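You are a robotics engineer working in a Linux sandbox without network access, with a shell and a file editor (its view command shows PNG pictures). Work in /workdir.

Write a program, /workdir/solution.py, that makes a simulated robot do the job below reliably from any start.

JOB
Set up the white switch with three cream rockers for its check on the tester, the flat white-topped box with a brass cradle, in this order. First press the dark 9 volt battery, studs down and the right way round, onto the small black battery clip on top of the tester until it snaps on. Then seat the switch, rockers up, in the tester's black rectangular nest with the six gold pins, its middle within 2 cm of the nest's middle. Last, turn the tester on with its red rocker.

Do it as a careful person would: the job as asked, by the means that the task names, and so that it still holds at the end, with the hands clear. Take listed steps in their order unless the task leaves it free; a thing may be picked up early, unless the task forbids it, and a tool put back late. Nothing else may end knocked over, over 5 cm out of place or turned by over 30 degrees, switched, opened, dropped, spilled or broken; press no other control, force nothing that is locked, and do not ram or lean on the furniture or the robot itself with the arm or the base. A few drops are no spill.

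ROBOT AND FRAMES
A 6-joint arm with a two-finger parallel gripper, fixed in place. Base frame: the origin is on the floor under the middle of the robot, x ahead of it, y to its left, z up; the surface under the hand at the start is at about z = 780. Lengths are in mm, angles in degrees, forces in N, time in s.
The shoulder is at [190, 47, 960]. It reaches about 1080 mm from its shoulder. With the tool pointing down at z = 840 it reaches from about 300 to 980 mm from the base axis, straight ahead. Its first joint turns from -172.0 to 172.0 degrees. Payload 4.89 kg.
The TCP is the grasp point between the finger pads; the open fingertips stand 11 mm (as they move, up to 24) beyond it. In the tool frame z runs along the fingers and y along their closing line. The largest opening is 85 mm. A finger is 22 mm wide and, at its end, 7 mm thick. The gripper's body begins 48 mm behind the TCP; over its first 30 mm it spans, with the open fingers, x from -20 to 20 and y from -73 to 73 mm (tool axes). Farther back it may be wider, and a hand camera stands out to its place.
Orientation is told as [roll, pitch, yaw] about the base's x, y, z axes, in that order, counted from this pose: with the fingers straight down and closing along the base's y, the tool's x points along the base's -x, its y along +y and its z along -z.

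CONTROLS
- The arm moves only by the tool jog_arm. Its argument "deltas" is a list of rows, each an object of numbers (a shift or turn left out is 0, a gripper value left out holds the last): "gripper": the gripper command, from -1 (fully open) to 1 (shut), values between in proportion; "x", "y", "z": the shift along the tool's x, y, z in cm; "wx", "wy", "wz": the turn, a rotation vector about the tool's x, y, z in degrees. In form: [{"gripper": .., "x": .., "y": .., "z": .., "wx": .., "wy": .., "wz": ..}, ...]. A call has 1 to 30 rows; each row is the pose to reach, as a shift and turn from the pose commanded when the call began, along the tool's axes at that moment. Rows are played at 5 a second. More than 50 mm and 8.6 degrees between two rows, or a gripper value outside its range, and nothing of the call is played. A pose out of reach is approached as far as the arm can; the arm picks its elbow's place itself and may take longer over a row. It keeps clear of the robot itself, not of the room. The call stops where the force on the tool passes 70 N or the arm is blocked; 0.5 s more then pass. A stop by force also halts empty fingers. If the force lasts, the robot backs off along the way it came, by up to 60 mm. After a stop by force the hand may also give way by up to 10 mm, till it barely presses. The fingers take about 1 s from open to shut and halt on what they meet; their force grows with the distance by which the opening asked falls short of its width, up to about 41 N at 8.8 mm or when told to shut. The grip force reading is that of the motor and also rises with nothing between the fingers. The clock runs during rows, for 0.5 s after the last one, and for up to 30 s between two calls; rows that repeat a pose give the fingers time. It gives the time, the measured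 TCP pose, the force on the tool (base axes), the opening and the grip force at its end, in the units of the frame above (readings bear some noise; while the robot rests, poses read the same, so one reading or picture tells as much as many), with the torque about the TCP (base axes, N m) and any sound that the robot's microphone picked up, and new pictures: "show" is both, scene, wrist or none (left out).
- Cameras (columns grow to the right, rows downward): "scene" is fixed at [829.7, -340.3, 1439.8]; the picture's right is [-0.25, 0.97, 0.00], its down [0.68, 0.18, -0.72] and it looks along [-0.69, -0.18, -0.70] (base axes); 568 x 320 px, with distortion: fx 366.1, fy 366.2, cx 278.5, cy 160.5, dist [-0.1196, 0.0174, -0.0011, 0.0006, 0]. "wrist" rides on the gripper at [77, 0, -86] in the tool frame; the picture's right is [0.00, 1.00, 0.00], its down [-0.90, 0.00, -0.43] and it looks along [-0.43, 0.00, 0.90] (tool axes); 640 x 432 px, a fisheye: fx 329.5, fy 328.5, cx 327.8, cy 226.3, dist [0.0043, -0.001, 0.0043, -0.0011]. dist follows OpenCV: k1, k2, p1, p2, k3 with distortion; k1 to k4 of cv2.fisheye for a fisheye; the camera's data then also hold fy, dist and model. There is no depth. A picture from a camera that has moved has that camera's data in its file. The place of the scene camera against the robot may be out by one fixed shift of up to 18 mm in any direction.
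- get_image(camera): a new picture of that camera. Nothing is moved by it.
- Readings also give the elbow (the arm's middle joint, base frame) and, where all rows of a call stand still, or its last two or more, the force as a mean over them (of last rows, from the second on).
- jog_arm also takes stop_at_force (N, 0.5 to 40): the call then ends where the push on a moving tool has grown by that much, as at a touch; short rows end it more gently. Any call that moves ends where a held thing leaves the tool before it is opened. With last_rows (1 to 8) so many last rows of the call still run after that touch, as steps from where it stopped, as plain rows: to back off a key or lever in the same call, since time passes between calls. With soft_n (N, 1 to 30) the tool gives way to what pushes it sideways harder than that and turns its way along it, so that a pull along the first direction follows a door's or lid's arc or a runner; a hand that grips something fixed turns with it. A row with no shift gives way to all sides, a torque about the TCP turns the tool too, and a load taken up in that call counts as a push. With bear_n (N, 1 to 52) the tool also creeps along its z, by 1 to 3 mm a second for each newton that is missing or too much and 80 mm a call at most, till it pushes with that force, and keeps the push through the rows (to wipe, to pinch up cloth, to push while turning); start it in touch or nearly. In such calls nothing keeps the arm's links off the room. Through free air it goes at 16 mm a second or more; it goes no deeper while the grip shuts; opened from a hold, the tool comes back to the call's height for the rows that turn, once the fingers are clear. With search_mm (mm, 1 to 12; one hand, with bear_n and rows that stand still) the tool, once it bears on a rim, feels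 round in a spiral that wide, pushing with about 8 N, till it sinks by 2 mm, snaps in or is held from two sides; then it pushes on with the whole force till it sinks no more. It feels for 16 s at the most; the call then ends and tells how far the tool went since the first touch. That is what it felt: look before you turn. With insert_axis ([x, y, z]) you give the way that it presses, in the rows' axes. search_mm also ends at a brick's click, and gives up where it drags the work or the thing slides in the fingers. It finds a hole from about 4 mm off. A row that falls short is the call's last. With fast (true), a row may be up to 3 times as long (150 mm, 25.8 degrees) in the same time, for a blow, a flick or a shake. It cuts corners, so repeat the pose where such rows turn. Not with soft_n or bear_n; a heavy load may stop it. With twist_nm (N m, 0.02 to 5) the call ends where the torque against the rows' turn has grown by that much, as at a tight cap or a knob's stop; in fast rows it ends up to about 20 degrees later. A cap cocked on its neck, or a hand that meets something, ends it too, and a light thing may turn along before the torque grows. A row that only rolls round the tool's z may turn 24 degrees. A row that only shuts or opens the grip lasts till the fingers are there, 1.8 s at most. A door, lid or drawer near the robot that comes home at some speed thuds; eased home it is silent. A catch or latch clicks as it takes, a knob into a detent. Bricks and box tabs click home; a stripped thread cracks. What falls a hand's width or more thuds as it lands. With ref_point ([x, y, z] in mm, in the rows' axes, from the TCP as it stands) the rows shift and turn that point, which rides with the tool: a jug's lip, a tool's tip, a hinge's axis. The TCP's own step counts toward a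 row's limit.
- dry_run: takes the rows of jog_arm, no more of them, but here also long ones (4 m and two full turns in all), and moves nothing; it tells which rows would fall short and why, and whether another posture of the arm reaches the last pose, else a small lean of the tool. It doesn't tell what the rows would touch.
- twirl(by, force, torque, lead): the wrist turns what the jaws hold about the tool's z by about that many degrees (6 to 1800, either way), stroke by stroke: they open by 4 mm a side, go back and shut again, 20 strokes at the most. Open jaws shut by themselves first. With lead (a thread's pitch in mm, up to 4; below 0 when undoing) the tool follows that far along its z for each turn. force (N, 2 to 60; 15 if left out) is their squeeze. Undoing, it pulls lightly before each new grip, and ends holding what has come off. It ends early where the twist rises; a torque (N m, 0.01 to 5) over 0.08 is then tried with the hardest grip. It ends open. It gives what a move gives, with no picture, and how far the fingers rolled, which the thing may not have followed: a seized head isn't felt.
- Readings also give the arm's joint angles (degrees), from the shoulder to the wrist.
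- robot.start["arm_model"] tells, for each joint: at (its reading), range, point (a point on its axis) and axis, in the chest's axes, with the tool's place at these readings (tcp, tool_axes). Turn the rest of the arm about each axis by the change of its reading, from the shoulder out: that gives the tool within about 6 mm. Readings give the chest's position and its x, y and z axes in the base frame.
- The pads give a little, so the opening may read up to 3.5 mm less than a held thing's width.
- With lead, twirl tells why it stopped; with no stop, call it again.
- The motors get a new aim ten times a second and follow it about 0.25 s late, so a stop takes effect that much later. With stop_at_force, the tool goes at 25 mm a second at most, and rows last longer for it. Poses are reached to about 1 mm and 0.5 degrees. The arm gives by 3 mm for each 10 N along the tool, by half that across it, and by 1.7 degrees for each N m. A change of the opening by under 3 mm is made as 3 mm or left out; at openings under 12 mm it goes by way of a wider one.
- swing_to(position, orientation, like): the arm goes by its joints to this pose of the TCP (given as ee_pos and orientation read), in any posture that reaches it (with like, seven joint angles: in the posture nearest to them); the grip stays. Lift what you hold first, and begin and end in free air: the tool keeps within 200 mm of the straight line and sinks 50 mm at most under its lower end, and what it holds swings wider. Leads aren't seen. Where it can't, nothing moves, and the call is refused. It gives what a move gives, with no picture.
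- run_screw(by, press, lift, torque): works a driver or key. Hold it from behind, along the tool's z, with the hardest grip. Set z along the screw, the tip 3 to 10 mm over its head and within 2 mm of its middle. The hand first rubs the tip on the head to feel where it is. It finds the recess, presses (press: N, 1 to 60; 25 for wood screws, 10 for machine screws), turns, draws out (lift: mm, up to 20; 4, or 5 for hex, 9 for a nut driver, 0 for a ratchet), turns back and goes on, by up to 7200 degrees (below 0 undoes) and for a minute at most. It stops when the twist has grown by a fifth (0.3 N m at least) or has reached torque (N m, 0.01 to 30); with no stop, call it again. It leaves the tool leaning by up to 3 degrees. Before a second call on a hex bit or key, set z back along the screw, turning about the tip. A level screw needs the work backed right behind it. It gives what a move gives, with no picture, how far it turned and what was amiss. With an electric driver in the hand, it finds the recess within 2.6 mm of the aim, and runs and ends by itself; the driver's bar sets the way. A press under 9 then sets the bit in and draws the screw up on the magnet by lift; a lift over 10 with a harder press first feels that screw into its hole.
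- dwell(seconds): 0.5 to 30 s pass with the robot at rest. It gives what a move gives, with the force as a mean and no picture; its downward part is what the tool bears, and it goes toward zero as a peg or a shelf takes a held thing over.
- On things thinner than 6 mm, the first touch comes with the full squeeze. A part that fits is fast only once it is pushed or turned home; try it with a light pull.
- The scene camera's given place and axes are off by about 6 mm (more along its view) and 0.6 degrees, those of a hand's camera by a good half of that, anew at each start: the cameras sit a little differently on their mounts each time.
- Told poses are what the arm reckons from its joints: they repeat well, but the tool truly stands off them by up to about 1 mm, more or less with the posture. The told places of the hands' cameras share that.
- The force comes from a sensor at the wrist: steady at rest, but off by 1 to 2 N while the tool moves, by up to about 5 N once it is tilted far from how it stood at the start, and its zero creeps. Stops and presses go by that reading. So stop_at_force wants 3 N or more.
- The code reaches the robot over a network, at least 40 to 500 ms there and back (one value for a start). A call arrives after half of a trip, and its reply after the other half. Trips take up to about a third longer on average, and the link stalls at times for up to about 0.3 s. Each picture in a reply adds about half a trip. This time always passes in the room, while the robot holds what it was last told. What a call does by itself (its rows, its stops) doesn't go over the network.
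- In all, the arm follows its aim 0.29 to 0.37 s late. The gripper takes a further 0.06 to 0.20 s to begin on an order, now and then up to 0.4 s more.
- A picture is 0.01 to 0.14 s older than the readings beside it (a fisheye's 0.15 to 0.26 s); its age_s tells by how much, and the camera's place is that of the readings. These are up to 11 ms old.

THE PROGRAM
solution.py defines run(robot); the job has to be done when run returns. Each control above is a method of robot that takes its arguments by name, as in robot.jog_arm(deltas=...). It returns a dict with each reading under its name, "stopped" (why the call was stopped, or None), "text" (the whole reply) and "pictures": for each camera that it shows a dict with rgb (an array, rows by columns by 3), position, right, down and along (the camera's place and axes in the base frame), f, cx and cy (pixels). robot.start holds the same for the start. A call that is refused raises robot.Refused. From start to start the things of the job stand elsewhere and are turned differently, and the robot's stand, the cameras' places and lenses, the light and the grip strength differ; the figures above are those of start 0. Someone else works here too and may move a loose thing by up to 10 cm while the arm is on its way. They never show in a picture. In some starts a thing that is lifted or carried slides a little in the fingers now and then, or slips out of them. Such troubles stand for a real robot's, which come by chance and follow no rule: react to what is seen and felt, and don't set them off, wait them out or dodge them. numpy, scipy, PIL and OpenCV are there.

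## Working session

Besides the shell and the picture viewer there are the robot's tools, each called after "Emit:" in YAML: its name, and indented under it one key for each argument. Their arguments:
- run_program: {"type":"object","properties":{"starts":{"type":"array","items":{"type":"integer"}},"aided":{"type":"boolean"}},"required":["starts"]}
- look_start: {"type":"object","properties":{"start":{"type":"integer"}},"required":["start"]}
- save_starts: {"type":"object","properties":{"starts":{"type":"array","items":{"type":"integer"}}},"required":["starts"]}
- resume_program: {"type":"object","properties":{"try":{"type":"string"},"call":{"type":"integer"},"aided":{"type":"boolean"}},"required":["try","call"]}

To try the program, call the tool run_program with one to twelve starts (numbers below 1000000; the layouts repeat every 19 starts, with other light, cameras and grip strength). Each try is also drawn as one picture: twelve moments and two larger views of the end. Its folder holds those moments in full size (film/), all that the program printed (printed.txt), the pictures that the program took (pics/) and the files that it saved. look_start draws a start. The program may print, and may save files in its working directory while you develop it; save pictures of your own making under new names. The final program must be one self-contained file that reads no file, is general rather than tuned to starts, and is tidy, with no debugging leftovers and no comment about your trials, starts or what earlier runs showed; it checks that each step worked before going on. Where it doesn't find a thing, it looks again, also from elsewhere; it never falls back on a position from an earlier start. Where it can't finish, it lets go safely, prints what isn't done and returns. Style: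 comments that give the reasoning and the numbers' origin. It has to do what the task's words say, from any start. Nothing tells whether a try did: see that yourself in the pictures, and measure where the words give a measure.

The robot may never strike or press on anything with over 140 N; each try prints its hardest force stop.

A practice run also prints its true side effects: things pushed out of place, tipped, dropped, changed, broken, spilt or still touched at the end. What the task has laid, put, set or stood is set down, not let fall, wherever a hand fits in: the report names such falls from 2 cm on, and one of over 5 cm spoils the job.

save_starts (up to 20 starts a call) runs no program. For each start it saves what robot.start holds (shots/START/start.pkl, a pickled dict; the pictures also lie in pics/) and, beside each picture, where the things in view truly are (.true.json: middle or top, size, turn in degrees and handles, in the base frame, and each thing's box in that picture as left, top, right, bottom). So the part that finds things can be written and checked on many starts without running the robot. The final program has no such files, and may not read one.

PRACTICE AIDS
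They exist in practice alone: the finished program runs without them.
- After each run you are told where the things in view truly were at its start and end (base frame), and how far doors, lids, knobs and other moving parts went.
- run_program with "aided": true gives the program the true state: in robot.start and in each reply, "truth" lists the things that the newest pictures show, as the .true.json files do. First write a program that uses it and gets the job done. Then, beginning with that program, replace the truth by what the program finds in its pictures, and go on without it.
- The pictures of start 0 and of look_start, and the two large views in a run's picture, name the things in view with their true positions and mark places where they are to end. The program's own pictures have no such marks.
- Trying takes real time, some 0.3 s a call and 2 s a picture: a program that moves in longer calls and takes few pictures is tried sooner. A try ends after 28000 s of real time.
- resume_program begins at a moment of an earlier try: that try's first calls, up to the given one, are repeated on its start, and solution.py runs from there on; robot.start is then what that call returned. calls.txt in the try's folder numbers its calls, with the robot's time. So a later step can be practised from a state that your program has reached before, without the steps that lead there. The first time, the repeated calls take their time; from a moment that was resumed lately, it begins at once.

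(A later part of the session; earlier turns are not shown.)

```bash
cd /workdir; grep -v track_tester runs/013_start1/dbg.txt | cut -c1-230
```

```text
 21.5  calibrate <[ 425. -585.  816.] y70.0 t0.0> -> True [-0.44, -0.22, -2.06, -0.21, -0.02, -0.08] <[ 437.8 -589.1  816. ] y66.1 t0.0> TRUE [438.0, -589.0, 810.0] y66.0 t0 [780.0, 840.0] [3.8s]
 32.7       jog {'stop_at_force': 4} [417.4, -526.1, 839.8] F [-0.2, 0.6, 2.9] w 0.0  stopped in row 8: the force on the tool changed by as much a 
 32.7   touch [ 417.  -527.4  816. ] 66.10 -> True  
 34.7      jog {'bear_n': 5} [417.4, -526.0, 839.7] F [-0.32, 0.38, 4.82] w 0.0   
 36.0  feel_top -> 839.70  
 52.0      judge [0.73, 0.29, 0.21, 0.15, 0.05, 0.74] <[ 249.7 -579.5  804. ] y-1.1 t0.0>
 52.0   inspect battery [ 251.8 -578.9  804.7] -> <[ 249.7 -579.5  804. ] y-1.1 t0.0> v6 [4.9s]
 52.0  find battery -> <[ 249.7 -579.5  804. ] y-1.1 t0.0> TRUE [250.0, -580.0, 803.0] y180.0 t0 [780.0, 827.0] [10.9s]
 52.0   plan battery -> Plan(w26.0 tcp[ 0.   0.  11.9] a[ 0.  0. -1.] goal<[ 434.3 -492.4  844. ] y66.4 t0.0> h871)  
 63.8   pick battery grip26.0 -> <[-0.3  0.  11.2] y90.0 t180.0> w25.8 f21.4 
 68.2    look_in_hand battery <[-0.3  0.  11.2] y90.0 t180.0> -> (<[-0.5  0.  11.1] y90.0 t179.7>,True) v8 world <[ 434.3 -492.8  870.8] y66.2 t0.4> TRUE [434.0, -493.0, 870.0] y-114.0 t0 [847.0, 893.0] 
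 70.9    look_in_hand battery <[-0.5  0.  11.1] y90.0 t179.7> -> (<[-0.8  0.  11.3] y90.0 t179.3>,True) v9 world <[ 434.6 -492.9  854.4] y66.2 t0.8> TRUE [434.0, -493.0, 854.0] y-114.0 t0 [830.0, 877.0] [2.7s]
 79.4       jog {'stop_at_force': 4} [434.6, -492.3, 855.6] F [0.0, -0.4, 0.5] w 25.8  stopped in row 7: the force on the tool changed by as much a 
 79.4   set_on_tester battery <[-0.3  0.  11.2] y90.0 t180.0> <[87.1 41.2 28. ] y-0.0 t0.0> -> True  [3.0s]
 81.9  move battery -> (True,[ 435.  -492.4  844.4])  [3.5s]
 92.2      judge [0.96, 0.92, 0.22, 0.15, 0.35, 0.23, 0.96] <[ 435.1 -492.   844.7] y66.7 t0.0>
 92.2   inspect battery [ 435.  -492.4  844.4] -> <[ 435.1 -492.   844.7] y66.7 t0.0> v11 [4.9s]
 92.2  find battery [ 435.  -492.4  844.4] -> <[ 435.1 -492.   844.7] y66.7 t0.0> TRUE [435.0, -493.0, 843.0] y-114.0 t0 [820.0, 867.0] [4.9s]
 92.2  sits_in battery <[87.1 41.2 28. ] y0.0 t0.0> 1.80 4 -> True  
 99.4       jog {'stop_at_force': 4} [436.0, -491.4, 890.1] F [-0.1, -0.1, 0.8] w 0.0  stopped in row 8: the force on the tool changed by as much a 
 99.4   touch [ 435.1 -492.   866.5] 66.26 -> True  
101.3      jog {'bear_n': 5} [436.2, -491.6, 890.1] F [-0.1, 0.64, 4.86] w 0.0   
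102.5  press_battery 839.70 -> wrong  
102.5   plan battery -> Plan(w26.0 tcp[ 0.   0.  11.9] a[ 0.  0. -1.] goal<[ 435.4 -491.5  844. ] y-114.0 t0.0> h872)  
112.7   pick battery grip26.0 -> <[-0.   0.  11.9] y-90.0 t180.0> w25.8 f21.7 
120.4    look_in_hand battery <[-0.   0.  11.9] y-90.0 t180.0> -> (<[-0.2  0.2 12.7] y-90.0 t179.1>,True) v14 world <[ 435.9 -491.2  870.9] y-114.1 t0.9> TRUE [436.0, -491.0, 870.0] y66.0 t0 [847.0, 893.0] 
122.9    look_in_hand battery <[-0.2  0.2 12.7] y-90.0 t179.1> -> (<[-0.4  0.2 12.8] y-89.9 t179.8>,True) v15 world <[ 434.7 -491.7  854.1] y-113.7 t0.5> TRUE [434.0, -492.0, 854.0] y66.0 t0 [830.0, 877.0] 
128.1       jog {'stop_at_force': 4} [434.4, -493.1, 856.1] F [0.3, -0.5, 0.8] w 25.8  stopped in row 9: the force on the tool changed by as much a 
128.1   set_on_tester battery <[-0.   0.  11.9] y-90.0 t180.0> <[87.1 41.2 28. ] y180.0 t0.0> -> True  
130.6  move battery -> (True,[ 434.4 -493.1  844.2])  
140.7      judge [0.97, 0.96, 0.21, 0.23, 0.2, 0.11, 0.96] <[ 434.5 -492.4  844. ] y66.9 t0.0>
140.7   inspect battery [ 434.4 -493.1  844.2] -> <[ 434.5 -492.4  844. ] y66.9 t0.0> v17 [5.0s]
140.7  find battery [ 434.4 -493.1  844.2] -> <[ 434.5 -492.4  844. ] y66.9 t0.0> TRUE [435.0, -493.0, 843.0] y66.0 t0 [819.0, 866.0] [5.0s]
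140.7  sits_in battery <[87.1 41.2 28. ] y0.0 t0.0> 1.80 4 -> True  
146.9       jog {'stop_at_force': 4} [435.1, -492.3, 889.6] F [0.5, 0.9, 0.5] w 0.0  stopped in row 8: the force on the tool changed by as much a 
146.9   touch [ 434.5 -492.4  865.8] 66.37 -> True  
148.9      jog {'bear_n': 5} [435.5, -491.9, 889.5] F [0.24, 0.1, 4.28] w 0.0   
150.8      jog {'bear_n': 10} [435.5, -492.6, 889.4] F [0.11, 0.82, 9.6] w 0.0   
152.8      jog {'bear_n': 17} [435.2, -492.7, 889.3] F [0.14, 0.9, 16.04] w 0.0   
154.7      jog {'bear_n': 25} [435.3, -492.3, 888.3] F [-0.92, 2.72, 23.17] w 0.0 HEARD snap  
156.7      jog {'bear_n': 5} [435.3, -492.3, 888.4] F [0.7, -0.61, 8.04] w 0.0   
157.9  press_battery 839.70 -> on  
177.4      judge [0.91, 0.9, 0.91] <[ 395.3 -827.8  803.2] y-3.4 t0.0>
177.4   inspect switch [ 387.5 -824.2  803.5] -> <[ 395.3 -827.8  803.2] y-3.4 t0.0> v20 [5.2s]
177.4  find switch -> <[ 395.3 -827.8  803.2] y-3.4 t0.0> TRUE [396.0, -828.0, 792.0] y177.0 t0 [780.0, 805.0] [13.4s]
177.4   plan switch -> Plan(w58.0 tcp[ 0.  26.   2.6] a[ 0.  0. -1.] goal<[ 401.7 -648.5  839.5] y66.1 t0.0> h878)  
189.9   pick switch grip58.0 -> <[-25.7   0.    2.3] y90.0 t180.0> w57.8 f21.9 
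194.6    look_in_hand switch <[-25.7   0.    2.3] y90.0 t180.0> -> (<[-23.5  -0.4   7.4] y91.0 t167.8>,False) v22 world <[ 398.2 -648.2  873.6] y65.6 t11.9> TRUE [401.0, -649.0, 868.0] y-113.0 t0 [855.0, 880.0] [1.9s]
198.2    look_in_hand switch <[-23.5  -0.4   7.4] y91.0 t167.8> -> (<[-23.5  -0.4   7.4] y91.0 t167.8>,True) v23 world <[ 398.2 -648.   933.7] y65.5 t11.9> TRUE [401.0, -648.0, 928.0] y-113.0 t0 [915.0, 940.0] 
203.3    look_in_hand switch <[-23.5  -0.4   7.4] y91.0 t167.8> -> (<[-23.5  -0.4   7.4] y91.0 t167.8>,False) v24 world <[ 401.3 -649.8  858.9] y65.9 t0.3> TRUE [405.0, -651.0, 854.0] y-113.0 t12 [831.0, 876.0] [3.7s]
208.8    look_in_hand switch <[-23.5  -0.4   7.4] y91.0 t167.8> -> (<[-23.5  -0.4   7.4] y91.0 t167.8>,True) v25 world <[ 401.2 -649.8  918.6] y65.9 t0.3> TRUE [405.0, -651.0, 913.0] y-113.0 t12 [890.0, 936.0] [2.1s]
214.8    look_in_hand switch <[-23.5  -0.4   7.4] y91.0 t167.8> -> (<[-23.5  -0.4   7.4] y91.0 t167.8>,False) v26 world <[ 401.9 -649.2  858.3] y66.4 t0.3> TRUE [406.0, -650.0, 853.0] y-112.0 t12 [830.0, 875.0] [3.4s]
219.9    look_in_hand switch <[-23.5  -0.4   7.4] y91.0 t167.8> -> (<[-23.5  -0.4   7.4] y91.0 t167.8>,True) v27 world <[ 401.9 -649.2  918.9] y66.4 t0.3> TRUE [406.0, -650.0, 914.0] y-112.0 t12 [891.0, 936.0] [2.1s]
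226.0   set_on_tester switch <[-25.7   0.    2.3] y90.0 t180.0> <[-70.    8.   23.5] y-0.0 t0.0> -> False  [13.6s]
229.4       jog {'stop_at_force': 4} [378.8, -639.5, 853.6] F [-0.3, 0.1, -1.0] w 57.8  stopped in row 5: the force on the tool changed by as much a 
231.9   put_down -> None  
231.9  move switch -> (False,[ 402.8 -649.7  863.7])  [14.1s]
243.3      judge [0.23, 0.28, 0.33, 0.2, 0.14, 0.14] None
245.5      judge [0.14, 0.4, 0.12, 0.1, 0.09, 0.4] None
247.9      judge [0.13, 0.11, 0.2, 0.14, 0.0, 0.08] None
247.9   inspect switch [ 402.8 -649.7  863.7] -> None v31 [6.8s]
266.3      judge [0.32, 0.23, 0.11] None
266.3   inspect switch [ 387.5 -824.2  803.5] -> None v33 [4.5s]
318.6      judge [0.2, 0.36, 0.16] None
322.1      judge [0.33, 0.32, 0.26, 0.26] None
322.1   inspect switch [ 565.9 -811.   786.5] -> None v42 [7.7s]
333.9      judge [0.48, 0.26, 0.2, 0.31, 0.71, 0.69, 0.7] <[ 400.9 -646.5  846.8] y67.3 t14.2>
333.9   inspect switch [ 372.  -748.9  786.5] -> <[ 400.9 -646.5  846.8] y67.3 t14.2> v44 [6.1s]
333.9  find switch [ 402.8 -649.7  863.7] -> <[ 400.9 -646.5  846.8] y67.3 t14.2> TRUE [403.0, -649.0, 836.0] y-112.0 t14 [811.0, 860.0] [59.4s]
333.9   plan switch -> Plan(w58.0 tcp[  0.  -26.    2.6] a[ 0.  0. -1.] goal<[ 401.7 -650.   839.5] y66.0 t0.0> h880)  
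345.1   pick switch grip58.0 -> <[26.5  0.   2.2] y90.0 t180.0> w57.8 f21.8 
347.8    look_in_hand switch <[26.5  0.   2.2] y90.0 t180.0> -> (<[27.7  0.1  1.1] y90.4 t176.7>,True) v46 world <[ 400.1 -648.6  881.3] y65.6 t3.5> TRUE [400.0, -648.0, 868.0] y-114.0 t2 [854.0, 882.0] 
350.5    look_in_hand switch <[27.7  0.1  1.1] y90.4 t176.7> -> (<[27.7  0.1  1.5] y90.2 t176.6>,True) v47 world <[ 401.9 -650.2  858.3] y66.3 t0.6> TRUE [403.0, -651.0, 846.0] y-114.0 t2 [831.0, 860.0] 
355.0       jog {'stop_at_force': 4} [427.1, -662.0, 850.9] F [0.7, -0.7, -0.5] w 57.8  stopped in row 4: the force on the tool changed by as much a 
356.6    look_in_hand switch <[27.7  0.1  1.5] y90.2 t176.6> -> (<[27.7  0.1  1.6] y90.3 t176.4>,True) v48 world <[ 400.8 -650.   868.2] y66.2 t0.3> TRUE [401.0, -650.0, 856.0] y-113.0 t1 [842.0, 869.0] 
358.8    look_in_hand switch <[27.7  0.1  1.6] y90.3 t176.4> -> (<[27.6  0.   1.4] y90.3 t176.4>,True) v49 world <[ 402.4 -650.   858.3] y66.3 t0.4> TRUE [403.0, -650.0, 846.0] y-114.0 t2 [831.0, 860.0] 
363.4       jog {'stop_at_force': 4} [426.9, -661.4, 850.8] F [0.6, -0.6, -0.7] w 57.8  stopped in row 4: the force on the tool changed by as much a 
364.9    look_in_hand switch <[27.6  0.   1.4] y90.3 t176.4> -> (<[27.5  0.1  1.2] y90.3 t176.5>,True) v50 world <[ 401.6 -649.6  868.2] y65.8 t0.5> TRUE [402.0, -650.0, 855.0] y-114.0 t1 [842.0, 869.0] 
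367.1    look_in_hand switch <[27.5  0.1  1.2] y90.3 t176.5> -> (<[27.6  0.3  1.4] y90.3 t176.6>,True) v51 world <[ 401.6 -650.1  858.2] y66.4 t0.5> TRUE [402.0, -651.0, 846.0] y-113.0 t2 [831.0, 860.0] 
372.8       jog {'stop_at_force': 4} [427.0, -660.2, 844.7] F [1.1, 0.5, -0.9] w 57.8  stopped in row 3: the force on the tool changed by as much a 
372.8   set_on_tester switch <[26.5  0.   2.2] y90.0 t180.0> <[-70.    8.   23.5] y0.0 t0.0> -> True  [2.5s]
375.5  move switch -> (True,[ 402.7 -649.8  841.9])  [3.0s]
386.2      judge [0.27, 0.3, 0.86, 0.21, 0.0, 0.1, 0.8] <[ 402.  -649.6  839.8] y66.1 t0.0>
386.2   inspect switch [ 402.7 -649.8  841.9] -> <[ 402.  -649.6  839.8] y66.1 t0.0> v53 [5.3s]
386.2  find switch [ 402.7 -649.8  841.9] -> <[ 402.  -649.6  839.8] y66.1 t0.0> TRUE [402.0, -650.0, 828.0] y-114.0 t0 [816.0, 841.0] [5.3s]
386.2  sits_in switch <[-70.    8.   23.5] y0.0 t0.0> 4 4 -> True  
397.6       jog {'stop_at_force': 4} [520.7, -522.3, 845.1] F [0.4, -0.6, 0.9] w 0.0 HEARD click stopped in row 8: the force on the tool changed by as much a 
397.6   touch [ 520.5 -522.3  821. ] 156.19 -> True  
398.9  switch_on -> None  
398.9  put_down -> None  
```

```bash
cd /workdir/dev && cat build.sh && wc -l src/*.py && cat src/p0_head.py src/p1_shapes.py
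```

```text
#!/bin/bash
# build.sh [extra files]: joins the parts into solution.py
cd /workdir/dev; cat src/p0*.py src/p1*.py src/p2*.py src/p3*.py src/p4*.py src/p5*.py "$@" > ../solution.py; python -m py_compile ../solution.py && wc -l ../solution.py
   83 src/debug.py
    1 src/p0_head.py
  175 src/p1_shapes.py
  266 src/p2_vision.py
  132 src/p3_arm.py
   85 src/p4_things.py
  518 src/p5_job.py
 1260 total
"""Sets up the triple switch on the continuity tester."""
import itertools
from collections import namedtuple

import cv2
import numpy as np
from scipy.ndimage import gaussian_filter1d, map_coordinates
from scipy.optimize import least_squares
from scipy.spatial.transform import Rotation

TABLE = 780.0                       # height of the bench, from the robot's description
UP = np.array([0.0, 0.0, 1.0])
TOOL_DOWN = np.diag([-1.0, 1.0, -1.0])      # the tool's axes at orientation [0, 0, 0]


def turn(axis, degrees):
    return Rotation.from_euler(axis, degrees, degrees=True).as_matrix()


def spin(vector):
    return Rotation.from_rotvec(vector, degrees=True).as_matrix()


def wrap(degrees, period=360.0):
    return (degrees + period / 2) % period - period / 2


def unit(vector):
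    return vector / (np.linalg.norm(vector) + 1e-12)


def heading(vector):
    return np.degrees(np.arctan2(vector[1], vector[0]))


def slant(vector):
    """Angle between a unit vector and the vertical."""
    return np.degrees(np.arccos(np.clip(vector[2], -1, 1)))


class Pose(namedtuple('Pose', 'R p')):
    """A frame: its axes are the columns of R, its origin is p."""

    def at(self, points):
        return np.asarray(points, float) @ self.R.T + self.p

    def local(self, points):
        return (np.asarray(points, float) - self.p) @ self.R

    def __matmul__(self, other):
        return Pose(self.R @ other.R, self.at(other.p))

    def inverse(self):
        return Pose(self.R.T, -self.p @ self.R)

    def shifted(self, by):
        return Pose(self.R, self.p + by)

    @property
    def yaw(self):
        return heading(self.R[:, 0])


# ---------------------------------------------------------------- shapes

# Only the signs and rough sizes of the differences between these colours are used.
WOOD, WHITE, DARK, GREY, BRASS = range(5)
COLOURS = np.array([[205, 145, 60], [220, 220, 215], [45, 45, 52], [125, 125, 125], [190, 150, 60]], np.float32)


def rectangle(x, y, half_x, half_y):
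    return np.array([[1, -1], [1, 1], [-1, 1], [-1, -1]]) * [half_x, half_y] + [x, y]


def oval(x, y, half_x, half_y):
    """A disc, or a slot along x with round ends."""
    angles = np.radians(np.arange(22.5, 360, 45))
    ring = np.c_[np.cos(angles), np.sin(angles)]
    return ring * half_y * 1.05 + np.sign(ring) * [half_x - half_y, 0] + [x, y]


def patch(outline, z, colour):
    return [(np.c_[outline, np.full(len(outline), z)], colour)]


def prism(outline, low, high, colour):
    """The faces of an upright prism, each counter-clockwise from outside."""
    sides = [(np.array([[*a, low], [*b, low], [*b, high], [*a, high]]), colour)
             for a, b in zip(outline, np.roll(outline, -1, axis=0))]
    return patch(outline[::-1], low, colour) + sides + patch(outline, high, colour)


def blocks(boxes, colour):
    """The faces of boxes given as (x, y, half x, half y, bottom, top)."""
    return [face for *plan, low, high in boxes for face in prism(rectangle(*plan), low, high, colour)]


class Shape:
    """Convex faces in painting order, sample points along their edges, and the boxes that the hand must miss."""

    def __init__(self, faces, spacing, boxes):
        self.corners = np.vstack([corners for corners, _ in faces])
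        self.ends = np.cumsum([0] + [len(corners) for corners, _ in faces])
        self.colours = np.array([colour for _, colour in faces])
        self.normals = np.array([np.cross(c[1] - c[0], c[2] - c[1]) for c, _ in faces])
        samples = []
        for index, (corners, _) in enumerate(faces):
            for a, b in zip(corners, np.roll(corners, -1, axis=0)):
                length = np.linalg.norm(b - a)
                count = max(1, int(length / spacing))
                samples += [[*(a + (b - a) * (k + 0.5) / count), *((b - a) / length), index] for k in range(count)]
        samples = np.array(samples)
        self.samples, self.tangents, self.owners = samples[:, :3], samples[:, 3:6], samples[:, 6].astype(int)
        self.middles = np.array([[x, y, (low + high) / 2] for x, y, _, _, low, high in boxes])
        self.halves = np.array([[dx, dy, (high - low) / 2] for _, _, dx, dy, low, high in boxes])

    def distance(self, points):
        """From each point (in the shape's frame) to the nearest box; below 0 inside one."""
        beyond = np.abs(points[:, None] - self.middles) - self.halves
        return (np.linalg.norm(np.maximum(beyond, 0), axis=2) + np.minimum(beyond.max(2), 0)).min(1)


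# The sizes of the three things were measured in calibrated pictures of them, and heights also by touch.
# Tester: origin in the middle of its top, x from the nest toward the clip.
TESTER_HEIGHT = 36.0
NEST = np.array([-70.0, 8.0, 0.0])
CLIP = np.array([87.1, 41.2, 0.0])
ROCKER_ON_END = np.array([93.5, -49.0, 5.0])
BARE_TOP = np.array([48.0, 44.0, 0.0])


def tester_shape():
    x, y = NEST[:2]
    parts = [(*CLIP[:2], 15.0, 9.9, 0, 1.5), (83.9, -47.3, 14.9, 8.4, 0, 2.0)]   # clip, frame of the red rocker
    for side in (-1, 1):
        parts.append((x + side * 25, y, 2.5, 33.9, 0, 13.9))                     # nest walls, slotted at the ends
        parts += [(x + along, y + side * 31.4, half, 2.5, 0, 13.9) for along, half in ((-16.3, 6.1), (0, 3.9), (16.3, 6.1))]
        parts += [(x + side * 32.3, y, 1.4, 11.2, 0, 20.6), (x, y + side * 53.4, 11.2, 1.4, 0, 20.6)]   # guide tabs
    parts.append((44.9, -7.8, 53.9, 24.4, 0, 24.0))                              # cradle
    faces = blocks([(0, 0, 109, 69.5, -TESTER_HEIGHT, 0)], DARK) + patch(rectangle(0, 0, 108.6, 69.4), 0, WHITE)
    faces += blocks(parts, DARK) + patch(rectangle(44.9, -7.8, 53.5, 21), 24.0, BRASS)
    return Shape(faces, 3.0, parts + [(0, 0, 110, 70, -TESTER_HEIGHT, 0), (83.9, -47.3, 12, 6, 0, 7)])


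# Switch: origin in the middle of the plate's face, y along its length.
SWITCH_HEIGHT = 23.5


def switch_shape():
    half = np.array([[29, -38], [29, 38], [16, 50], [-16, 50]])
    body = (0, 0, 22, 28, -SWITCH_HEIGHT, -2)
    faces = blocks([body], WHITE) + prism(np.vstack([half, -half]), -2, 0, WHITE)
    for side in (-1, 1):
        hole = oval(0, side * 41.7, 5.0, 2.7)
        faces += patch(hole, 0, DARK) + patch(hole[::-1], -2, DARK)
        for y in (-19.6, 0, 19.6):
            faces += patch(oval(side * 22.4, y + side * 0.5, 2.6, 2.6), 0.3, GREY)   # screws
    for y in (-19.6, 0, 19.6):                                                   # the gap round each rocker
        faces += patch(rectangle(0, y, 17.7, 6.4), 0.3, GREY) + patch(rectangle(0, y, 16.9, 5.6), 0.3, WHITE)
    return Shape(faces, 1.5, [body, (0, 0, 29, 40, -2, 0), (0, 0, 20, 50, -2, 0), (0, 0, 18, 26, 0, 6)])


# Battery: origin in the middle of its case, studs toward -z, x along the wide faces.
BATTERY_TOP = 21.8
BATTERY_FOOT = 24.7                 # from the origin to the ends of the studs


def battery_shape():
    x, y, z = 12.6, 8.2, BATTERY_TOP                                             # its edges are rounded
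    faces = blocks([(0, 0, x, y, -z, z)], DARK)
    for side in (-1, 1):                                                         # the labels' grey band, by the studs
        faces.append((np.array([[x, y, -z], [-x, y, -z], [-x, y, -10.6], [x, y, -10.6]]) * [side, side, 1], GREY))
    return Shape(faces, 1.2, [(0, 0, 13, 8.5, -BATTERY_FOOT, z)])


TESTER, SWITCH, BATTERY = tester_shape(), switch_shape(), battery_shape()
```

```bash
cd /workdir/dev && cat src/p2_vision.py
```

```text
# ---------------------------------------------------------------- vision

def tool_pose(reading):
    return Pose(turn('xyz', reading['orientation']) @ TOOL_DOWN, np.array(reading['ee_pos'], float))


def fingertip(opening):
    """How far the fingertips stand beyond the TCP: the linkage swings them from 24 (shut) to 11 (open)."""
    return np.interp(opening, [25, 58, 85], [24.0, 19.6, 11.0])


class View:
    """A picture with its lens. `mount` is the camera's mounting error, shared by all its views."""

    def __init__(self, picture, reading, mount):
        self.rgb = np.ascontiguousarray(picture['rgb'])
        self.lens = picture
        self.told = Pose(np.array([picture[k] for k in ('right', 'down', 'along')], float).T,
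                         np.array(picture['position'], float))
        self.mount = mount
        self.on_hand = picture['model'] == 'fisheye'
        self.tool, self.opening = tool_pose(reading), reading['gripper_width']
        self.clear = self.unhidden()

    def camera(self, mount=None):
        mount = self.mount if mount is None else mount
        return self.told @ Pose(spin(mount[3:]), mount[:3])

    def pixels(self, points, mount=None):
        """OpenCV's fisheye and pinhole lens models."""
        x, y, z = np.moveaxis(self.camera(mount).local(points), -1, 0)
        k = self.lens['dist']
        if self.on_hand:
            radius = np.hypot(x, y) + 1e-9
            angle = np.minimum(np.arctan2(radius, z), 1.5)
            gain = angle * np.polyval([*k[::-1], 1], angle ** 2) / radius
            u, v = x * gain, y * gain
        else:
            # Far outside the picture the polynomial would fold points back in.
            a, b = (np.clip(c / np.maximum(z, 1), -1.2, 1.2) for c in (x, y))
            square = a * a + b * b
            gain = np.polyval([k[4], k[1], k[0], 1], square)
            u = a * gain + 2 * k[2] * a * b + k[3] * (square + 2 * a * a)
            v = b * gain + k[2] * (square + 2 * b * b) + 2 * k[3] * a * b
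        return np.stack([self.lens['f'] * u + self.lens['cx'], self.lens['fy'] * v + self.lens['cy']], -1)

    def grain(self, point):
        """Millimetres per pixel at a point."""
        return np.linalg.norm(point - self.camera().p) / self.lens['f']

    def unhidden(self):
        """Mask of the pixels that show the room, not the hand or the lens's black corners."""
        rows, columns = self.rgb.shape[:2]
        mask = np.zeros((rows, columns), np.uint8)
        mask[3:-3, 3:-3] = 1
        if self.on_hand:
            v, u = np.ogrid[:rows, :columns]
            mask[np.hypot(u - columns / 2, v - rows / 2) > 0.54 * columns] = 0
            gap, tip = self.opening / 2, fingertip(self.opening)
            # Finger, then linkage, as convex bodies of (half width, inner y, outer y, z) sections.
            bodies = ([(12, gap - 1, gap + 9, tip + 1.5), (12, gap - 1, gap + 17, tip - 38)],
                      [(15, gap + 3, gap + 22, tip - 30), (21, 8, gap + 42, -46)],
                      [(21, 0, 45, -44), (21, 0, 45, -60)])
            for side in (-1, 1):
                for body in bodies:
                    corners = [(x, side * y, z) for half, *ys, z in body for x in (-half, half) for y in ys]
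                    hull = cv2.convexHull(self.pixels(self.tool.at(corners)).astype(np.int32))
                    cv2.fillConvexPoly(mask, hull, 0)
        return mask


class Sheet:
    """A level square of cells onto which a camera's picture, or a drawing of it, is cast."""

    def __init__(self, view, middle, half, cell):
        self.view, self.middle, self.cell = view, np.asarray(middle, float), cell
        self.eye = view.camera().p
        self.half = int(np.ceil(half / cell))
        self.size = 2 * self.half + 1

    def cells(self, points):
        ray = points - self.eye
        flat = self.eye[:2] + ray[..., :2] * (self.middle[2] - self.eye[2]) / np.minimum(ray[..., 2:], -1)
        return (flat - self.middle[:2]) / self.cell + self.half

    def points(self):
        rows, columns = np.mgrid[-self.half:self.half + 1, -self.half:self.half + 1]
        return self.middle + np.stack([columns, rows, 0 * rows], -1) * self.cell

    def photo(self):
        """The picture on the sheet, and where it is valid."""
        u, v = np.moveaxis(self.view.pixels(self.points()).astype(np.float32), -1, 0)
        blur = max(0.4 * self.cell / self.view.grain(self.middle), 0.3)         # against aliasing
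        rgb = cv2.GaussianBlur(self.view.rgb, (0, 0), blur)
        return (cv2.remap(rgb, u, v, cv2.INTER_LINEAR).astype(np.float32),
                cv2.remap(self.view.clear, u, v, cv2.INTER_NEAREST))

    def draw(self, things, ground=WOOD, fine=1):
        """Paints (shape, pose) pairs from the lowest up: each cell's colour, and its face of the first thing (else -1)."""
        colours = np.full((self.size * fine,) * 2, ground, np.uint8)
        faces = np.full(colours.shape, -1, np.int16)
        for shape, pose in sorted(things, key=lambda thing: thing[1].p[2]):
            cells = (self.cells(pose.at(shape.corners)) + 0.5) * fine - 0.5
            cells = np.round(np.clip(cells, -4000, 4000) * 16).astype(np.int32)
            facing = ((pose.local(self.eye) - shape.corners[shape.ends[:-1]]) * shape.normals).sum(1) > 0
            for face in np.flatnonzero(facing):
                outline = cells[shape.ends[face]:shape.ends[face + 1]]
                cv2.fillConvexPoly(colours, outline, int(shape.colours[face]), shift=4)
                cv2.fillConvexPoly(faces, outline, int(face) if shape is things[0][0] else -1, shift=4)
        return colours, faces

    def drawing(self, things, ground=WOOD):
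        colours = COLOURS[self.draw(things, ground, fine=3)[0]]
        return cv2.resize(colours, (self.size, self.size), interpolation=cv2.INTER_AREA)


def warmth(rgb):
    """About 0.5 for the bench, its knots and shadows; about 0 for white, grey and black things."""
    return (rgb[..., 0] - rgb[..., 2]) / (rgb[..., 0] + rgb[..., 2] + 20)


def contours(rgb):
    """Gradients of brightness and warmth, saturated so that their direction counts, not the light."""
    rgb = cv2.GaussianBlur(rgb, (0, 0), 0.9)
    layers = []
    for layer, faint in ((np.log(rgb[..., 0] + rgb[..., 1] + 60), 0.06), (warmth(rgb), 0.045)):
        dx, dy = (cv2.Sobel(layer, cv2.CV_32F, *order, scale=1 / 8) for order in ((1, 0), (0, 1)))
        strength = np.sqrt(dx * dx + dy * dy + faint ** 2)
        layers += [dx / strength, dy / strength]
    return cv2.merge(layers)


def outline_radius(view, shape, pose):
    """How far from its origin a thing's image reaches on a sheet through that origin."""
    return np.abs(Sheet(view, pose.p, 0, 1).cells(pose.at(shape.corners))).max()


def match(view, shape, attitudes, middle, reach, cell, others=(), ground=WOOD, count=1):
    """Slides drawings of a shape over a view, up to `reach` from `middle`. Gives (score, pose), best first."""
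    middle = np.asarray(middle, float)
    radius = max(outline_radius(view, shape, Pose(R, middle)) for R in attitudes) + 3 * cell
    small = Sheet(view, middle, radius, cell)
    large = Sheet(view, middle, (small.half + np.ceil(reach / cell)) * cell, cell)
    rgb, valid = large.photo()
    seen = contours(rgb)
    if others:
        # Contours that a known thing explains say nothing about the one sought.
        known = np.linalg.norm(contours(large.drawing(others)), axis=2)
        seen *= np.clip(1 - known, 0.3, 1)[..., None]
    seen *= cv2.erode(valid, np.ones((3, 3), np.uint8))[..., None]
    scores = []
    for R in attitudes:
        template = contours(small.drawing([(shape, Pose(R, middle))], ground))
        scores.append(cv2.matchTemplate(seen, template, cv2.TM_CCORR) / (np.sum(template ** 2) + 1e-6))
    best, which = np.max(scores, 0), np.argmax(scores, 0)
    found = []
    for _ in range(count):
        _, score, _, (column, row) = cv2.minMaxLoc(best)
        shift = (np.array([column, row]) - len(best) // 2) * cell
        found.append((score, Pose(attitudes[which[row, column]], middle + [*shift, 0])))
        cv2.circle(best, (column, row), small.half, -1, -1)
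    return found


def find_edges(view, shape, pose, others, span):
    """Looks for a shape's visible colour edges within `span` pixels of where they should be.

    Gives the samples' numbers, their expected pixels, the normals there (from dark to bright)
    and how far along these the edges are (nan where there is none).
    """
    grain = view.grain(pose.p)
    sheet = Sheet(view, pose.p, min(outline_radius(view, shape, pose), 400) + 5 * grain, grain / 2)
    colours, faces = sheet.draw([(shape, pose), *others])
    points, ahead = pose.at(shape.samples), pose.at(shape.samples + 0.3 * shape.tangents)

    def across(a, b):
        along = (b - a) / (np.linalg.norm(b - a, axis=1, keepdims=True) + 1e-9)
        return along[:, ::-1] * [1, -1]

    cells = sheet.cells(points)
    outward = across(cells, sheet.cells(ahead))

    def beside(image, steps):
        column, row = np.clip(np.round(cells + steps * outward), 0, sheet.size - 1).astype(int).T
        return image[row, column]

    inner, outer = beside(colours, -2), beside(colours, 2)
    pixels = view.pixels(points)
    normals = -across(pixels, view.pixels(ahead))       # the picture's rows run downward
    column, row = np.clip(np.round(pixels), 0, np.array(view.rgb.shape[1::-1]) - 1).astype(int).T
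    # An edge is of use where its own face shows and both colours are two pixels wide. Brass mirrors the lamps.
    used = np.flatnonzero((beside(faces, -2) == shape.owners) & (inner != outer) & (view.clear[row, column] > 0)
                          & (beside(colours, -4) == inner) & (beside(colours, 4) == outer)
                          & (inner != BRASS) & (outer != BRASS))
    contrast = COLOURS[outer[used]] - COLOURS[inner[used]]
    brighter = np.sign(contrast[:, :2].sum(1, keepdims=True))
    contrast *= brighter / np.linalg.norm(contrast, axis=1, keepdims=True)
    pixels, normals = pixels[used], normals[used] * brighter
    steps = np.arange(-span - 1.5, span + 1.6, 0.5)
    u, v = np.moveaxis(pixels[:, None] + steps[:, None] * normals[:, None], -1, 0)
    profile = sum(map_coordinates(view.rgb[..., c], [v, u], float, order=1, mode='nearest') * contrast[:, c, None]
                  for c in range(3))
    slope = 2 * gaussian_filter1d(profile, 1.2, axis=1, order=1, mode='nearest')
    peak = np.argmax((slope * (1 - 0.4 * (steps / span) ** 2))[:, 2:-2], axis=1) + 2
    before, top, after = (slope[np.arange(len(used)), peak + k] for k in (-1, 0, 1))
    offsets = steps[peak] + 0.25 * np.clip((before - after) / np.minimum(before - 2 * top + after, -1e-6), -2, 2)
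    offsets[(top < 12) | (top < 0.97 * np.maximum(before, after))] = np.nan    # 12 levels a pixel is above the grain
    return used, pixels, normals, offsets


FLAT = (50, 50, 0, 0, 0, 30)        # freedom (mm, degrees) of a thing that rests on a known level
LOOSE = (30, 30, 30, 30, 30, 30)
MOUNT_PLAY = np.array([4, 4, 6, 0.5, 0.5, 0.5])     # the hand camera's stated mounting error


def fit(views, shape, pose, freedom, others=(), spans=(6, 4, 2.5, 2), axes=np.eye(3), apparent=None):
    """Moves a pose along `axes` till the shape's edges lie on those in the views.

    Given the pose `apparent` in each view alone, the camera's mount is corrected as well, till the
    views agree. Gives the pose and the share of the expected edges that lie within a pixel of a real one.
    """
    mount, freedom = views[0].mount, np.array(freedom, float)
    free, calibrate = np.flatnonzero(freedom), apparent is not None

    def moved(values):
        change = np.zeros(6)
        change[free] = values[:len(free)]
        return Pose(spin(axes @ change[3:]) @ pose.R, pose.p + axes @ change[:3])

    def misses(values):
        trial, trial_mount = moved(values), values[len(free):-1] if calibrate else None
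        return np.concatenate([((view.pixels(trial.at(points), trial_mount) - pixels) * normals).sum(1) + values[-1]
                               for view, points, pixels, normals in edges] + [values / spread])

    # The last unknown is how far bright areas bleed into dark ones, in pixels.
    values = np.r_[np.zeros(len(free)), mount if calibrate else [], 0]
    spread = np.r_[freedom[free], MOUNT_PLAY if calibrate else [], 0.2]
    for span in spans:
        edges = []
        for view, guess in zip(views, apparent or [moved(values)] * len(views)):
            used, pixels, normals, offsets = find_edges(view, shape, guess, others, span)
            real = np.isfinite(offsets)
            edges.append((view, shape.samples[used[real]], (pixels + offsets[:, None] * normals)[real], normals[real]))
        values = least_squares(misses, values, loss='cauchy', f_scale=span / 3, max_nfev=12).x
        if calibrate:
            mount[:], apparent = values[len(free):-1], None
    offsets = np.concatenate([find_edges(view, shape, moved(values), others, 2.5)[3] for view in views])
    return moved(values), np.sum(np.abs(offsets - values[-1]) < 1) / max(len(offsets), 30)


def survey(view, shape, attitudes, middle, radius, cell, others=(), ground=WOOD):
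    """Matches a shape within `radius` of `middle`, in tiles small enough to share one perspective."""
    eye = view.camera().p
    tile, found = min(0.35 * (eye[2] - middle[2]), 200), []
    steps = np.arange(-round(radius / tile), round(radius / tile) + 1) * tile
    for x, y in itertools.product(steps, steps):
        place = middle + [x, y, 0]
        u, v = view.pixels(place + tile * np.c_[rectangle(0, 0, 0.3, 0.3), np.zeros(4)]).astype(int).T
        inside = (u >= 0) & (v >= 0) & (u < view.clear.shape[1]) & (v < view.clear.shape[0])
        if (np.hypot(x, y) < radius + 0.6 * tile and view.clear[v[inside], u[inside]].any()
                and slant(unit(eye - place)) < 68):
            found += match(view, shape, attitudes, place, tile / 2, max(cell, 0.8 * view.grain(place)),
                           others, ground, count=2)
    return found
```

```bash
cd /workdir/dev && cat src/p3_arm.py src/p4_things.py
```

```text
# ---------------------------------------------------------------- arm

OPEN = 85.0
TRAVEL_HEIGHT = TABLE + 125         # shut fingertips pass 15 mm over a battery that stands on the clip


def hand_points(opening):
    """Points on the fingers, and on the rest of the hand, in the tool's frame."""
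    gap, tip = opening / 2, fingertip(opening)
    sections = ((0, 7), (5, 8.6), (11, 10.5), (22, 14), (38, 17))               # behind the tip, thickness there
    fingers = [(x, side * (gap + share * thickness), tip - back) for back, thickness in sections
               for x in (-11, -5.5, 0, 5.5, 11) for side in (-1, 1) for share in (0, 0.5, 1)]
    knuckles = [(x, side * y, z) for x in (-20, 20) for side in (-1, 1)
                for y, z in ((gap + 22, tip - 38), (0, -48), (gap + 30, -48), (max(gap + 30, 63), -65))]
    barrel = [(radius * np.cos(a), radius * np.sin(a), z) for radius, z in ((42, -78), (45, -140), (60, -230))
              for a in np.arange(8) * np.pi / 4]
    camera = [(x, y, z) for x, z in ((55, -92), (98, -74), (118, -115)) for y in (-24, 24)]
    return np.array(fingers), np.array(knuckles + barrel + camera)


class Arm:
    """Moves to poses in the base frame, always reckoning from the measured pose."""

    # From the arm's model: the wrist stands 243 mm behind the TCP and 133 mm beside the arm's
    # plane, and 100 mm beyond the end of two links that stretch to 817 mm.
    WRIST, SIDEWAYS, BEYOND, STRETCH = 243.0, 133.3, 100.0, 817.0
    ROLL_LIMIT = 168.0              # the last joint ends at 175 degrees

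    def __init__(self, robot):
        self.robot, self.reading, self.sounds = robot, robot.start, []
        chest = Pose(np.array(robot.start['chest axes'], float).T, np.array(robot.start['chest position'], float))
        self.shoulder = np.r_[chest.at(robot.start['arm_model']['point'][0])[:2], chest.p[2]]

    @property
    def pose(self):
        return tool_pose(self.reading)

    @property
    def opening(self):
        return self.reading['gripper_width']

    def bearing(self, wrist):
        """The first joint's angle for a place of the wrist."""
        away = (wrist - self.shoulder)[:2]
        return heading(away) - np.degrees(np.arcsin(min(self.SIDEWAYS / np.linalg.norm(away), 1)))

    def compose(self, point, roll, lean=np.zeros(3)):
        """The tool's pose from its last joint's angle and its lean (a level rotation vector)."""
        yaw = self.bearing(point + spin(lean) @ UP * self.WRIST) - roll
        return Pose(spin(lean) @ turn('z', yaw) @ TOOL_DOWN, point)

    def split(self, pose):
        """The roll and lean of `compose`."""
        back = -pose.R[:, 2]
        lean = unit(np.cross(UP, back)) * slant(back)
        yaw = heading(spin(-lean) @ -pose.R[:, 0])
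        return wrap(self.bearing(pose.p + back * self.WRIST) - yaw), lean

    def reaches(self, pose):
        wrist = pose.at([0, 0, -self.WRIST]) - self.shoulder
        out = np.sqrt(max(wrist[0] ** 2 + wrist[1] ** 2 - self.SIDEWAYS ** 2, 0)) - self.BEYOND
        return out > 100 and np.hypot(out, wrist[2]) < self.STRETCH - 8

    def route(self, start, end, step=45.0, angle=8.0):
        """Poses along a straight line, with the last joint turning the way that avoids its end."""
        (roll, lean), (end_roll, end_lean) = self.split(start), self.split(end)
        least = max(np.linalg.norm(end.p - start.p) / step, np.linalg.norm(end_lean - lean) / angle, 1)
        for count in itertools.count(int(np.ceil(least))):
            poses = [self.compose(start.p + share * (end.p - start.p), roll + share * (end_roll - roll),
                                  lean + share * (end_lean - lean)) for share in np.linspace(0, 1, count + 1)]
            if min(np.trace(a.R.T @ b.R) for a, b in zip(poses, poses[1:])) > 1 + 2 * np.cos(np.radians(angle)):
                return poses[1:]

    def rows(self, poses, opening=None):
        grip = {} if opening is None else {'gripper': float(1 - 2 * opening / OPEN)}
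        changes = [self.pose.inverse() @ pose for pose in poses]
        return [dict(zip(('x', 'y', 'z', 'wx', 'wy', 'wz'),
                         [*(c.p / 10).tolist(), *Rotation.from_matrix(c.R).as_rotvec(degrees=True).tolist()]), **grip)
                for c in changes]

    def jog(self, rows, **options):
        """Plays rows; tells whether they ran to their end."""
        self.reading = self.robot.jog_arm(deltas=rows, **options)
        self.sounds.append(str(self.reading.get('heard') or ''))
        return not self.reading['stopped']

    def heard(self, sound):
        return any(sound in heard for heard in self.sounds)

    def go(self, pose, opening=None, step=45.0, rest=0, **options):
        # 20 rows a call keep a call's turn under half a circle; `rest` more rows let the arm settle.
        poses = self.route(self.pose, pose, step) + [pose] * rest
        return all(self.jog(self.rows(poses[k:k + 20], opening), **options) for k in range(0, len(poses), 20))

    def settle(self, pose):
        """Takes out what is left of a pose's error."""
        return np.linalg.norm(self.pose.p - pose.p) < 0.5 or self.go(pose, rest=1)

    def travel(self, pose, opening=None):
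        """Goes up, across and down with an empty hand, and comes to rest for a picture."""
        start = self.pose
        height = max(min(start.p[2], pose.p[2]), TRAVEL_HEIGHT + 2 * max(slant(-p.R[:, 2]) for p in (start, pose)) / 3)
        if start.p[2] < height - 5:
            self.go(start.shifted(UP * (height - start.p[2])))
        if pose.p[2] < height - 5:
            self.go(pose.shifted(UP * (height - pose.p[2])), opening)
        self.go(pose, opening, rest=2)      # a picture is up to 0.26 s old, and the arm 0.37 s late

    def grip(self, opening):
        return self.jog(self.rows([self.pose], opening))

    def can_follow(self, poses):
        path = [p for a, b in zip([self.pose] + poses, poses) for p in self.route(a, b, 400, 60)]
        try:
            return 'fall short' not in self.robot.dry_run(deltas=self.rows(path))['text']
        except self.robot.Refused:
            return False

    def feel_down(self, pose, beyond):
        """Lowers the tool through a pose till it touches; tells whether it did.

        A stop takes 0.35 s, so the last millimetres go at 5 mm/s: 6 N of overshoot on the arm's give.
        """
        return not (self.go(pose.shifted(4 * UP), step=5, stop_at_force=4)
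                    and self.go(pose.shifted(-beyond * UP), step=1, stop_at_force=4))

    def bear(self, force):
        """Pushes along the tool with this force, and gives the height that it comes to."""
        self.jog([{}] * 6, bear_n=force)
        return self.pose.p[2]


# ---------------------------------------------------------------- the two loose things

Grip = namedtuple('Grip', 'pose width cost')        # the tool's pose in the thing's frame
X, Y = np.eye(3)[:2]


def grip_at(tip, closing, approach, width, cost=0.0):
    axes = np.c_[np.cross(closing, approach), closing, approach]
    return Grip(Pose(axes, tip - approach * fingertip(width)), width, cost)


def brightness(view, points):
    """The colours at those of the points that are in view."""
    column, row = np.clip(np.round(view.pixels(points)), 0, np.array(view.rgb.shape[1::-1]) - 1).astype(int).T
    return view.rgb[row, column][view.clear[row, column] > 0].astype(np.float32)


class Battery:
    name, shape = 'battery', BATTERY
    cell = 1.2                      # of the sheets on which it is sought
    sink = 25.0                     # room for a slide in the fingers: most of the depth of the grip
    hover = 10.0                    # last look before it is set down: clear of the clip's studs
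    # How it can rest (the first is how it is wanted): attitude, and the height of its origin.
    rests = [(np.eye(3), BATTERY_FOOT), (turn('x', 90), 8.5), (turn('y', 90), 13.0)]

    def __init__(self):
        # Grips from all round, because after a fall it is stood up with the hand leaning one way, then the other.
        ways = [(side * closing, spin(closing * pitch) @ -UP, width)
                for closing, width in ((X, 26.0), (Y, 17.0)) for side in (-1, 1)
                for pitch in (0, 12, -12, 35, -35, 45, -45, 55, -55, 72, -72, 90, -90, 110, -110, 135, -135)]
        ways += [(side * UP, approach, 46.5) for side in (-1, 1) for approach in (X, -X, Y, -Y)]
        self.grips = []
        for (closing, approach, width), depth, along in itertools.product(ways, (12, 6.5, 3.5, 1, -1.5, -8), (0, -6, 8)):
            if along == 0 or (width < 40 and abs(approach[2]) < 0.9):
                grip = grip_at(approach * depth + UP * along, closing, approach, width)
                pad = [(x, 0, fingertip(width) - back) for x in range(-10, 11, 2) for back in range(1, 36, 2)]
                touching = grip.pose.at(pad)[BATTERY.distance(grip.pose.at(pad)) <= 0]
                if len(touching) >= 25:             # 100 square mm of pad; more, and nearer the middle, holds better
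                    self.grips.append(grip._replace(cost=100 / len(touching) + np.linalg.norm(touching.mean(0)) / 20))

    @staticmethod
    def confirm(views, pose):
        """Checks the colour, and tells the studs' end by the labels' grey band. Gives the pose or None."""
        inside = np.vstack([brightness(v, pose.at(list(itertools.product((-8, 0, 8), (-4, 4), range(-16, 17, 4)))))
                            for v in views])
        if len(inside) < 20 or np.median(warmth(inside)) > 0.27 or np.percentile(inside.mean(1), 30) > 125:
            return None
        band = 0.0
        for view, side in itertools.product(views, (-1, 1)):
            facing = unit(pose.local(view.camera().p) - Y * side * 8.2)[1] * side
            ends = [brightness(view, pose.at([(x, side * 8.2, end * z) for x in range(-9, 10, 2) for z in (13, 15.5, 18)]))
                    for end in (-1, 1)]
            if facing > 0.15 and min(map(len, ends)) > 15:
                # The band is bright all over, whereas print leaves dark gaps.
                low, high = (np.percentile(end.mean(1), 25) + 20 for end in ends)
                band += facing * np.log(low / high)
        return pose if band > -0.08 else pose @ Pose(turn('x', 180), np.zeros(3))


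class Switch:
    name, shape = 'switch', SWITCH
    cell = 1.2
    sink = 12.0
    hover = 19.0                    # its body is then clear of the nest's walls
    rests = [(np.eye(3), SWITCH_HEIGHT), (turn('y', 180), 6.5)]

    def __init__(self):
        # Across the plate, 26 mm or more from its middle: there the fingers pass the nest's guide tabs.
        self.grips = [grip_at(Y * along + approach * depth / -approach[2], side * X, approach, 58.0,
                              (17 - depth) / 4 + abs(abs(along) - 26) / 8)
                      for side in (-1, 1) for along in (26, -26, 31, -31, 10, -10) for depth in (17, 12, 7)
                      for approach in (spin(X * pitch) @ -UP for pitch in (0, 8, -8, 16, -16, 25, -25, 40, -40))]

    @staticmethod
    def confirm(views, pose):
        """Checks that rockers and screws show just where the pose has them face the camera."""
        for view in views:
            facing = unit(pose.local(view.camera().p))[2]
            face_up = pose.R if facing > 0 else pose.R @ turn('y', 180)
            face = match(view, SWITCH, [face_up], pose.p, 1.5, 0.7, ground=WHITE)[0][0]
            if abs(facing) > 0.5 and (face > 0.3) == (facing > 0):
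                return pose
        return None
```

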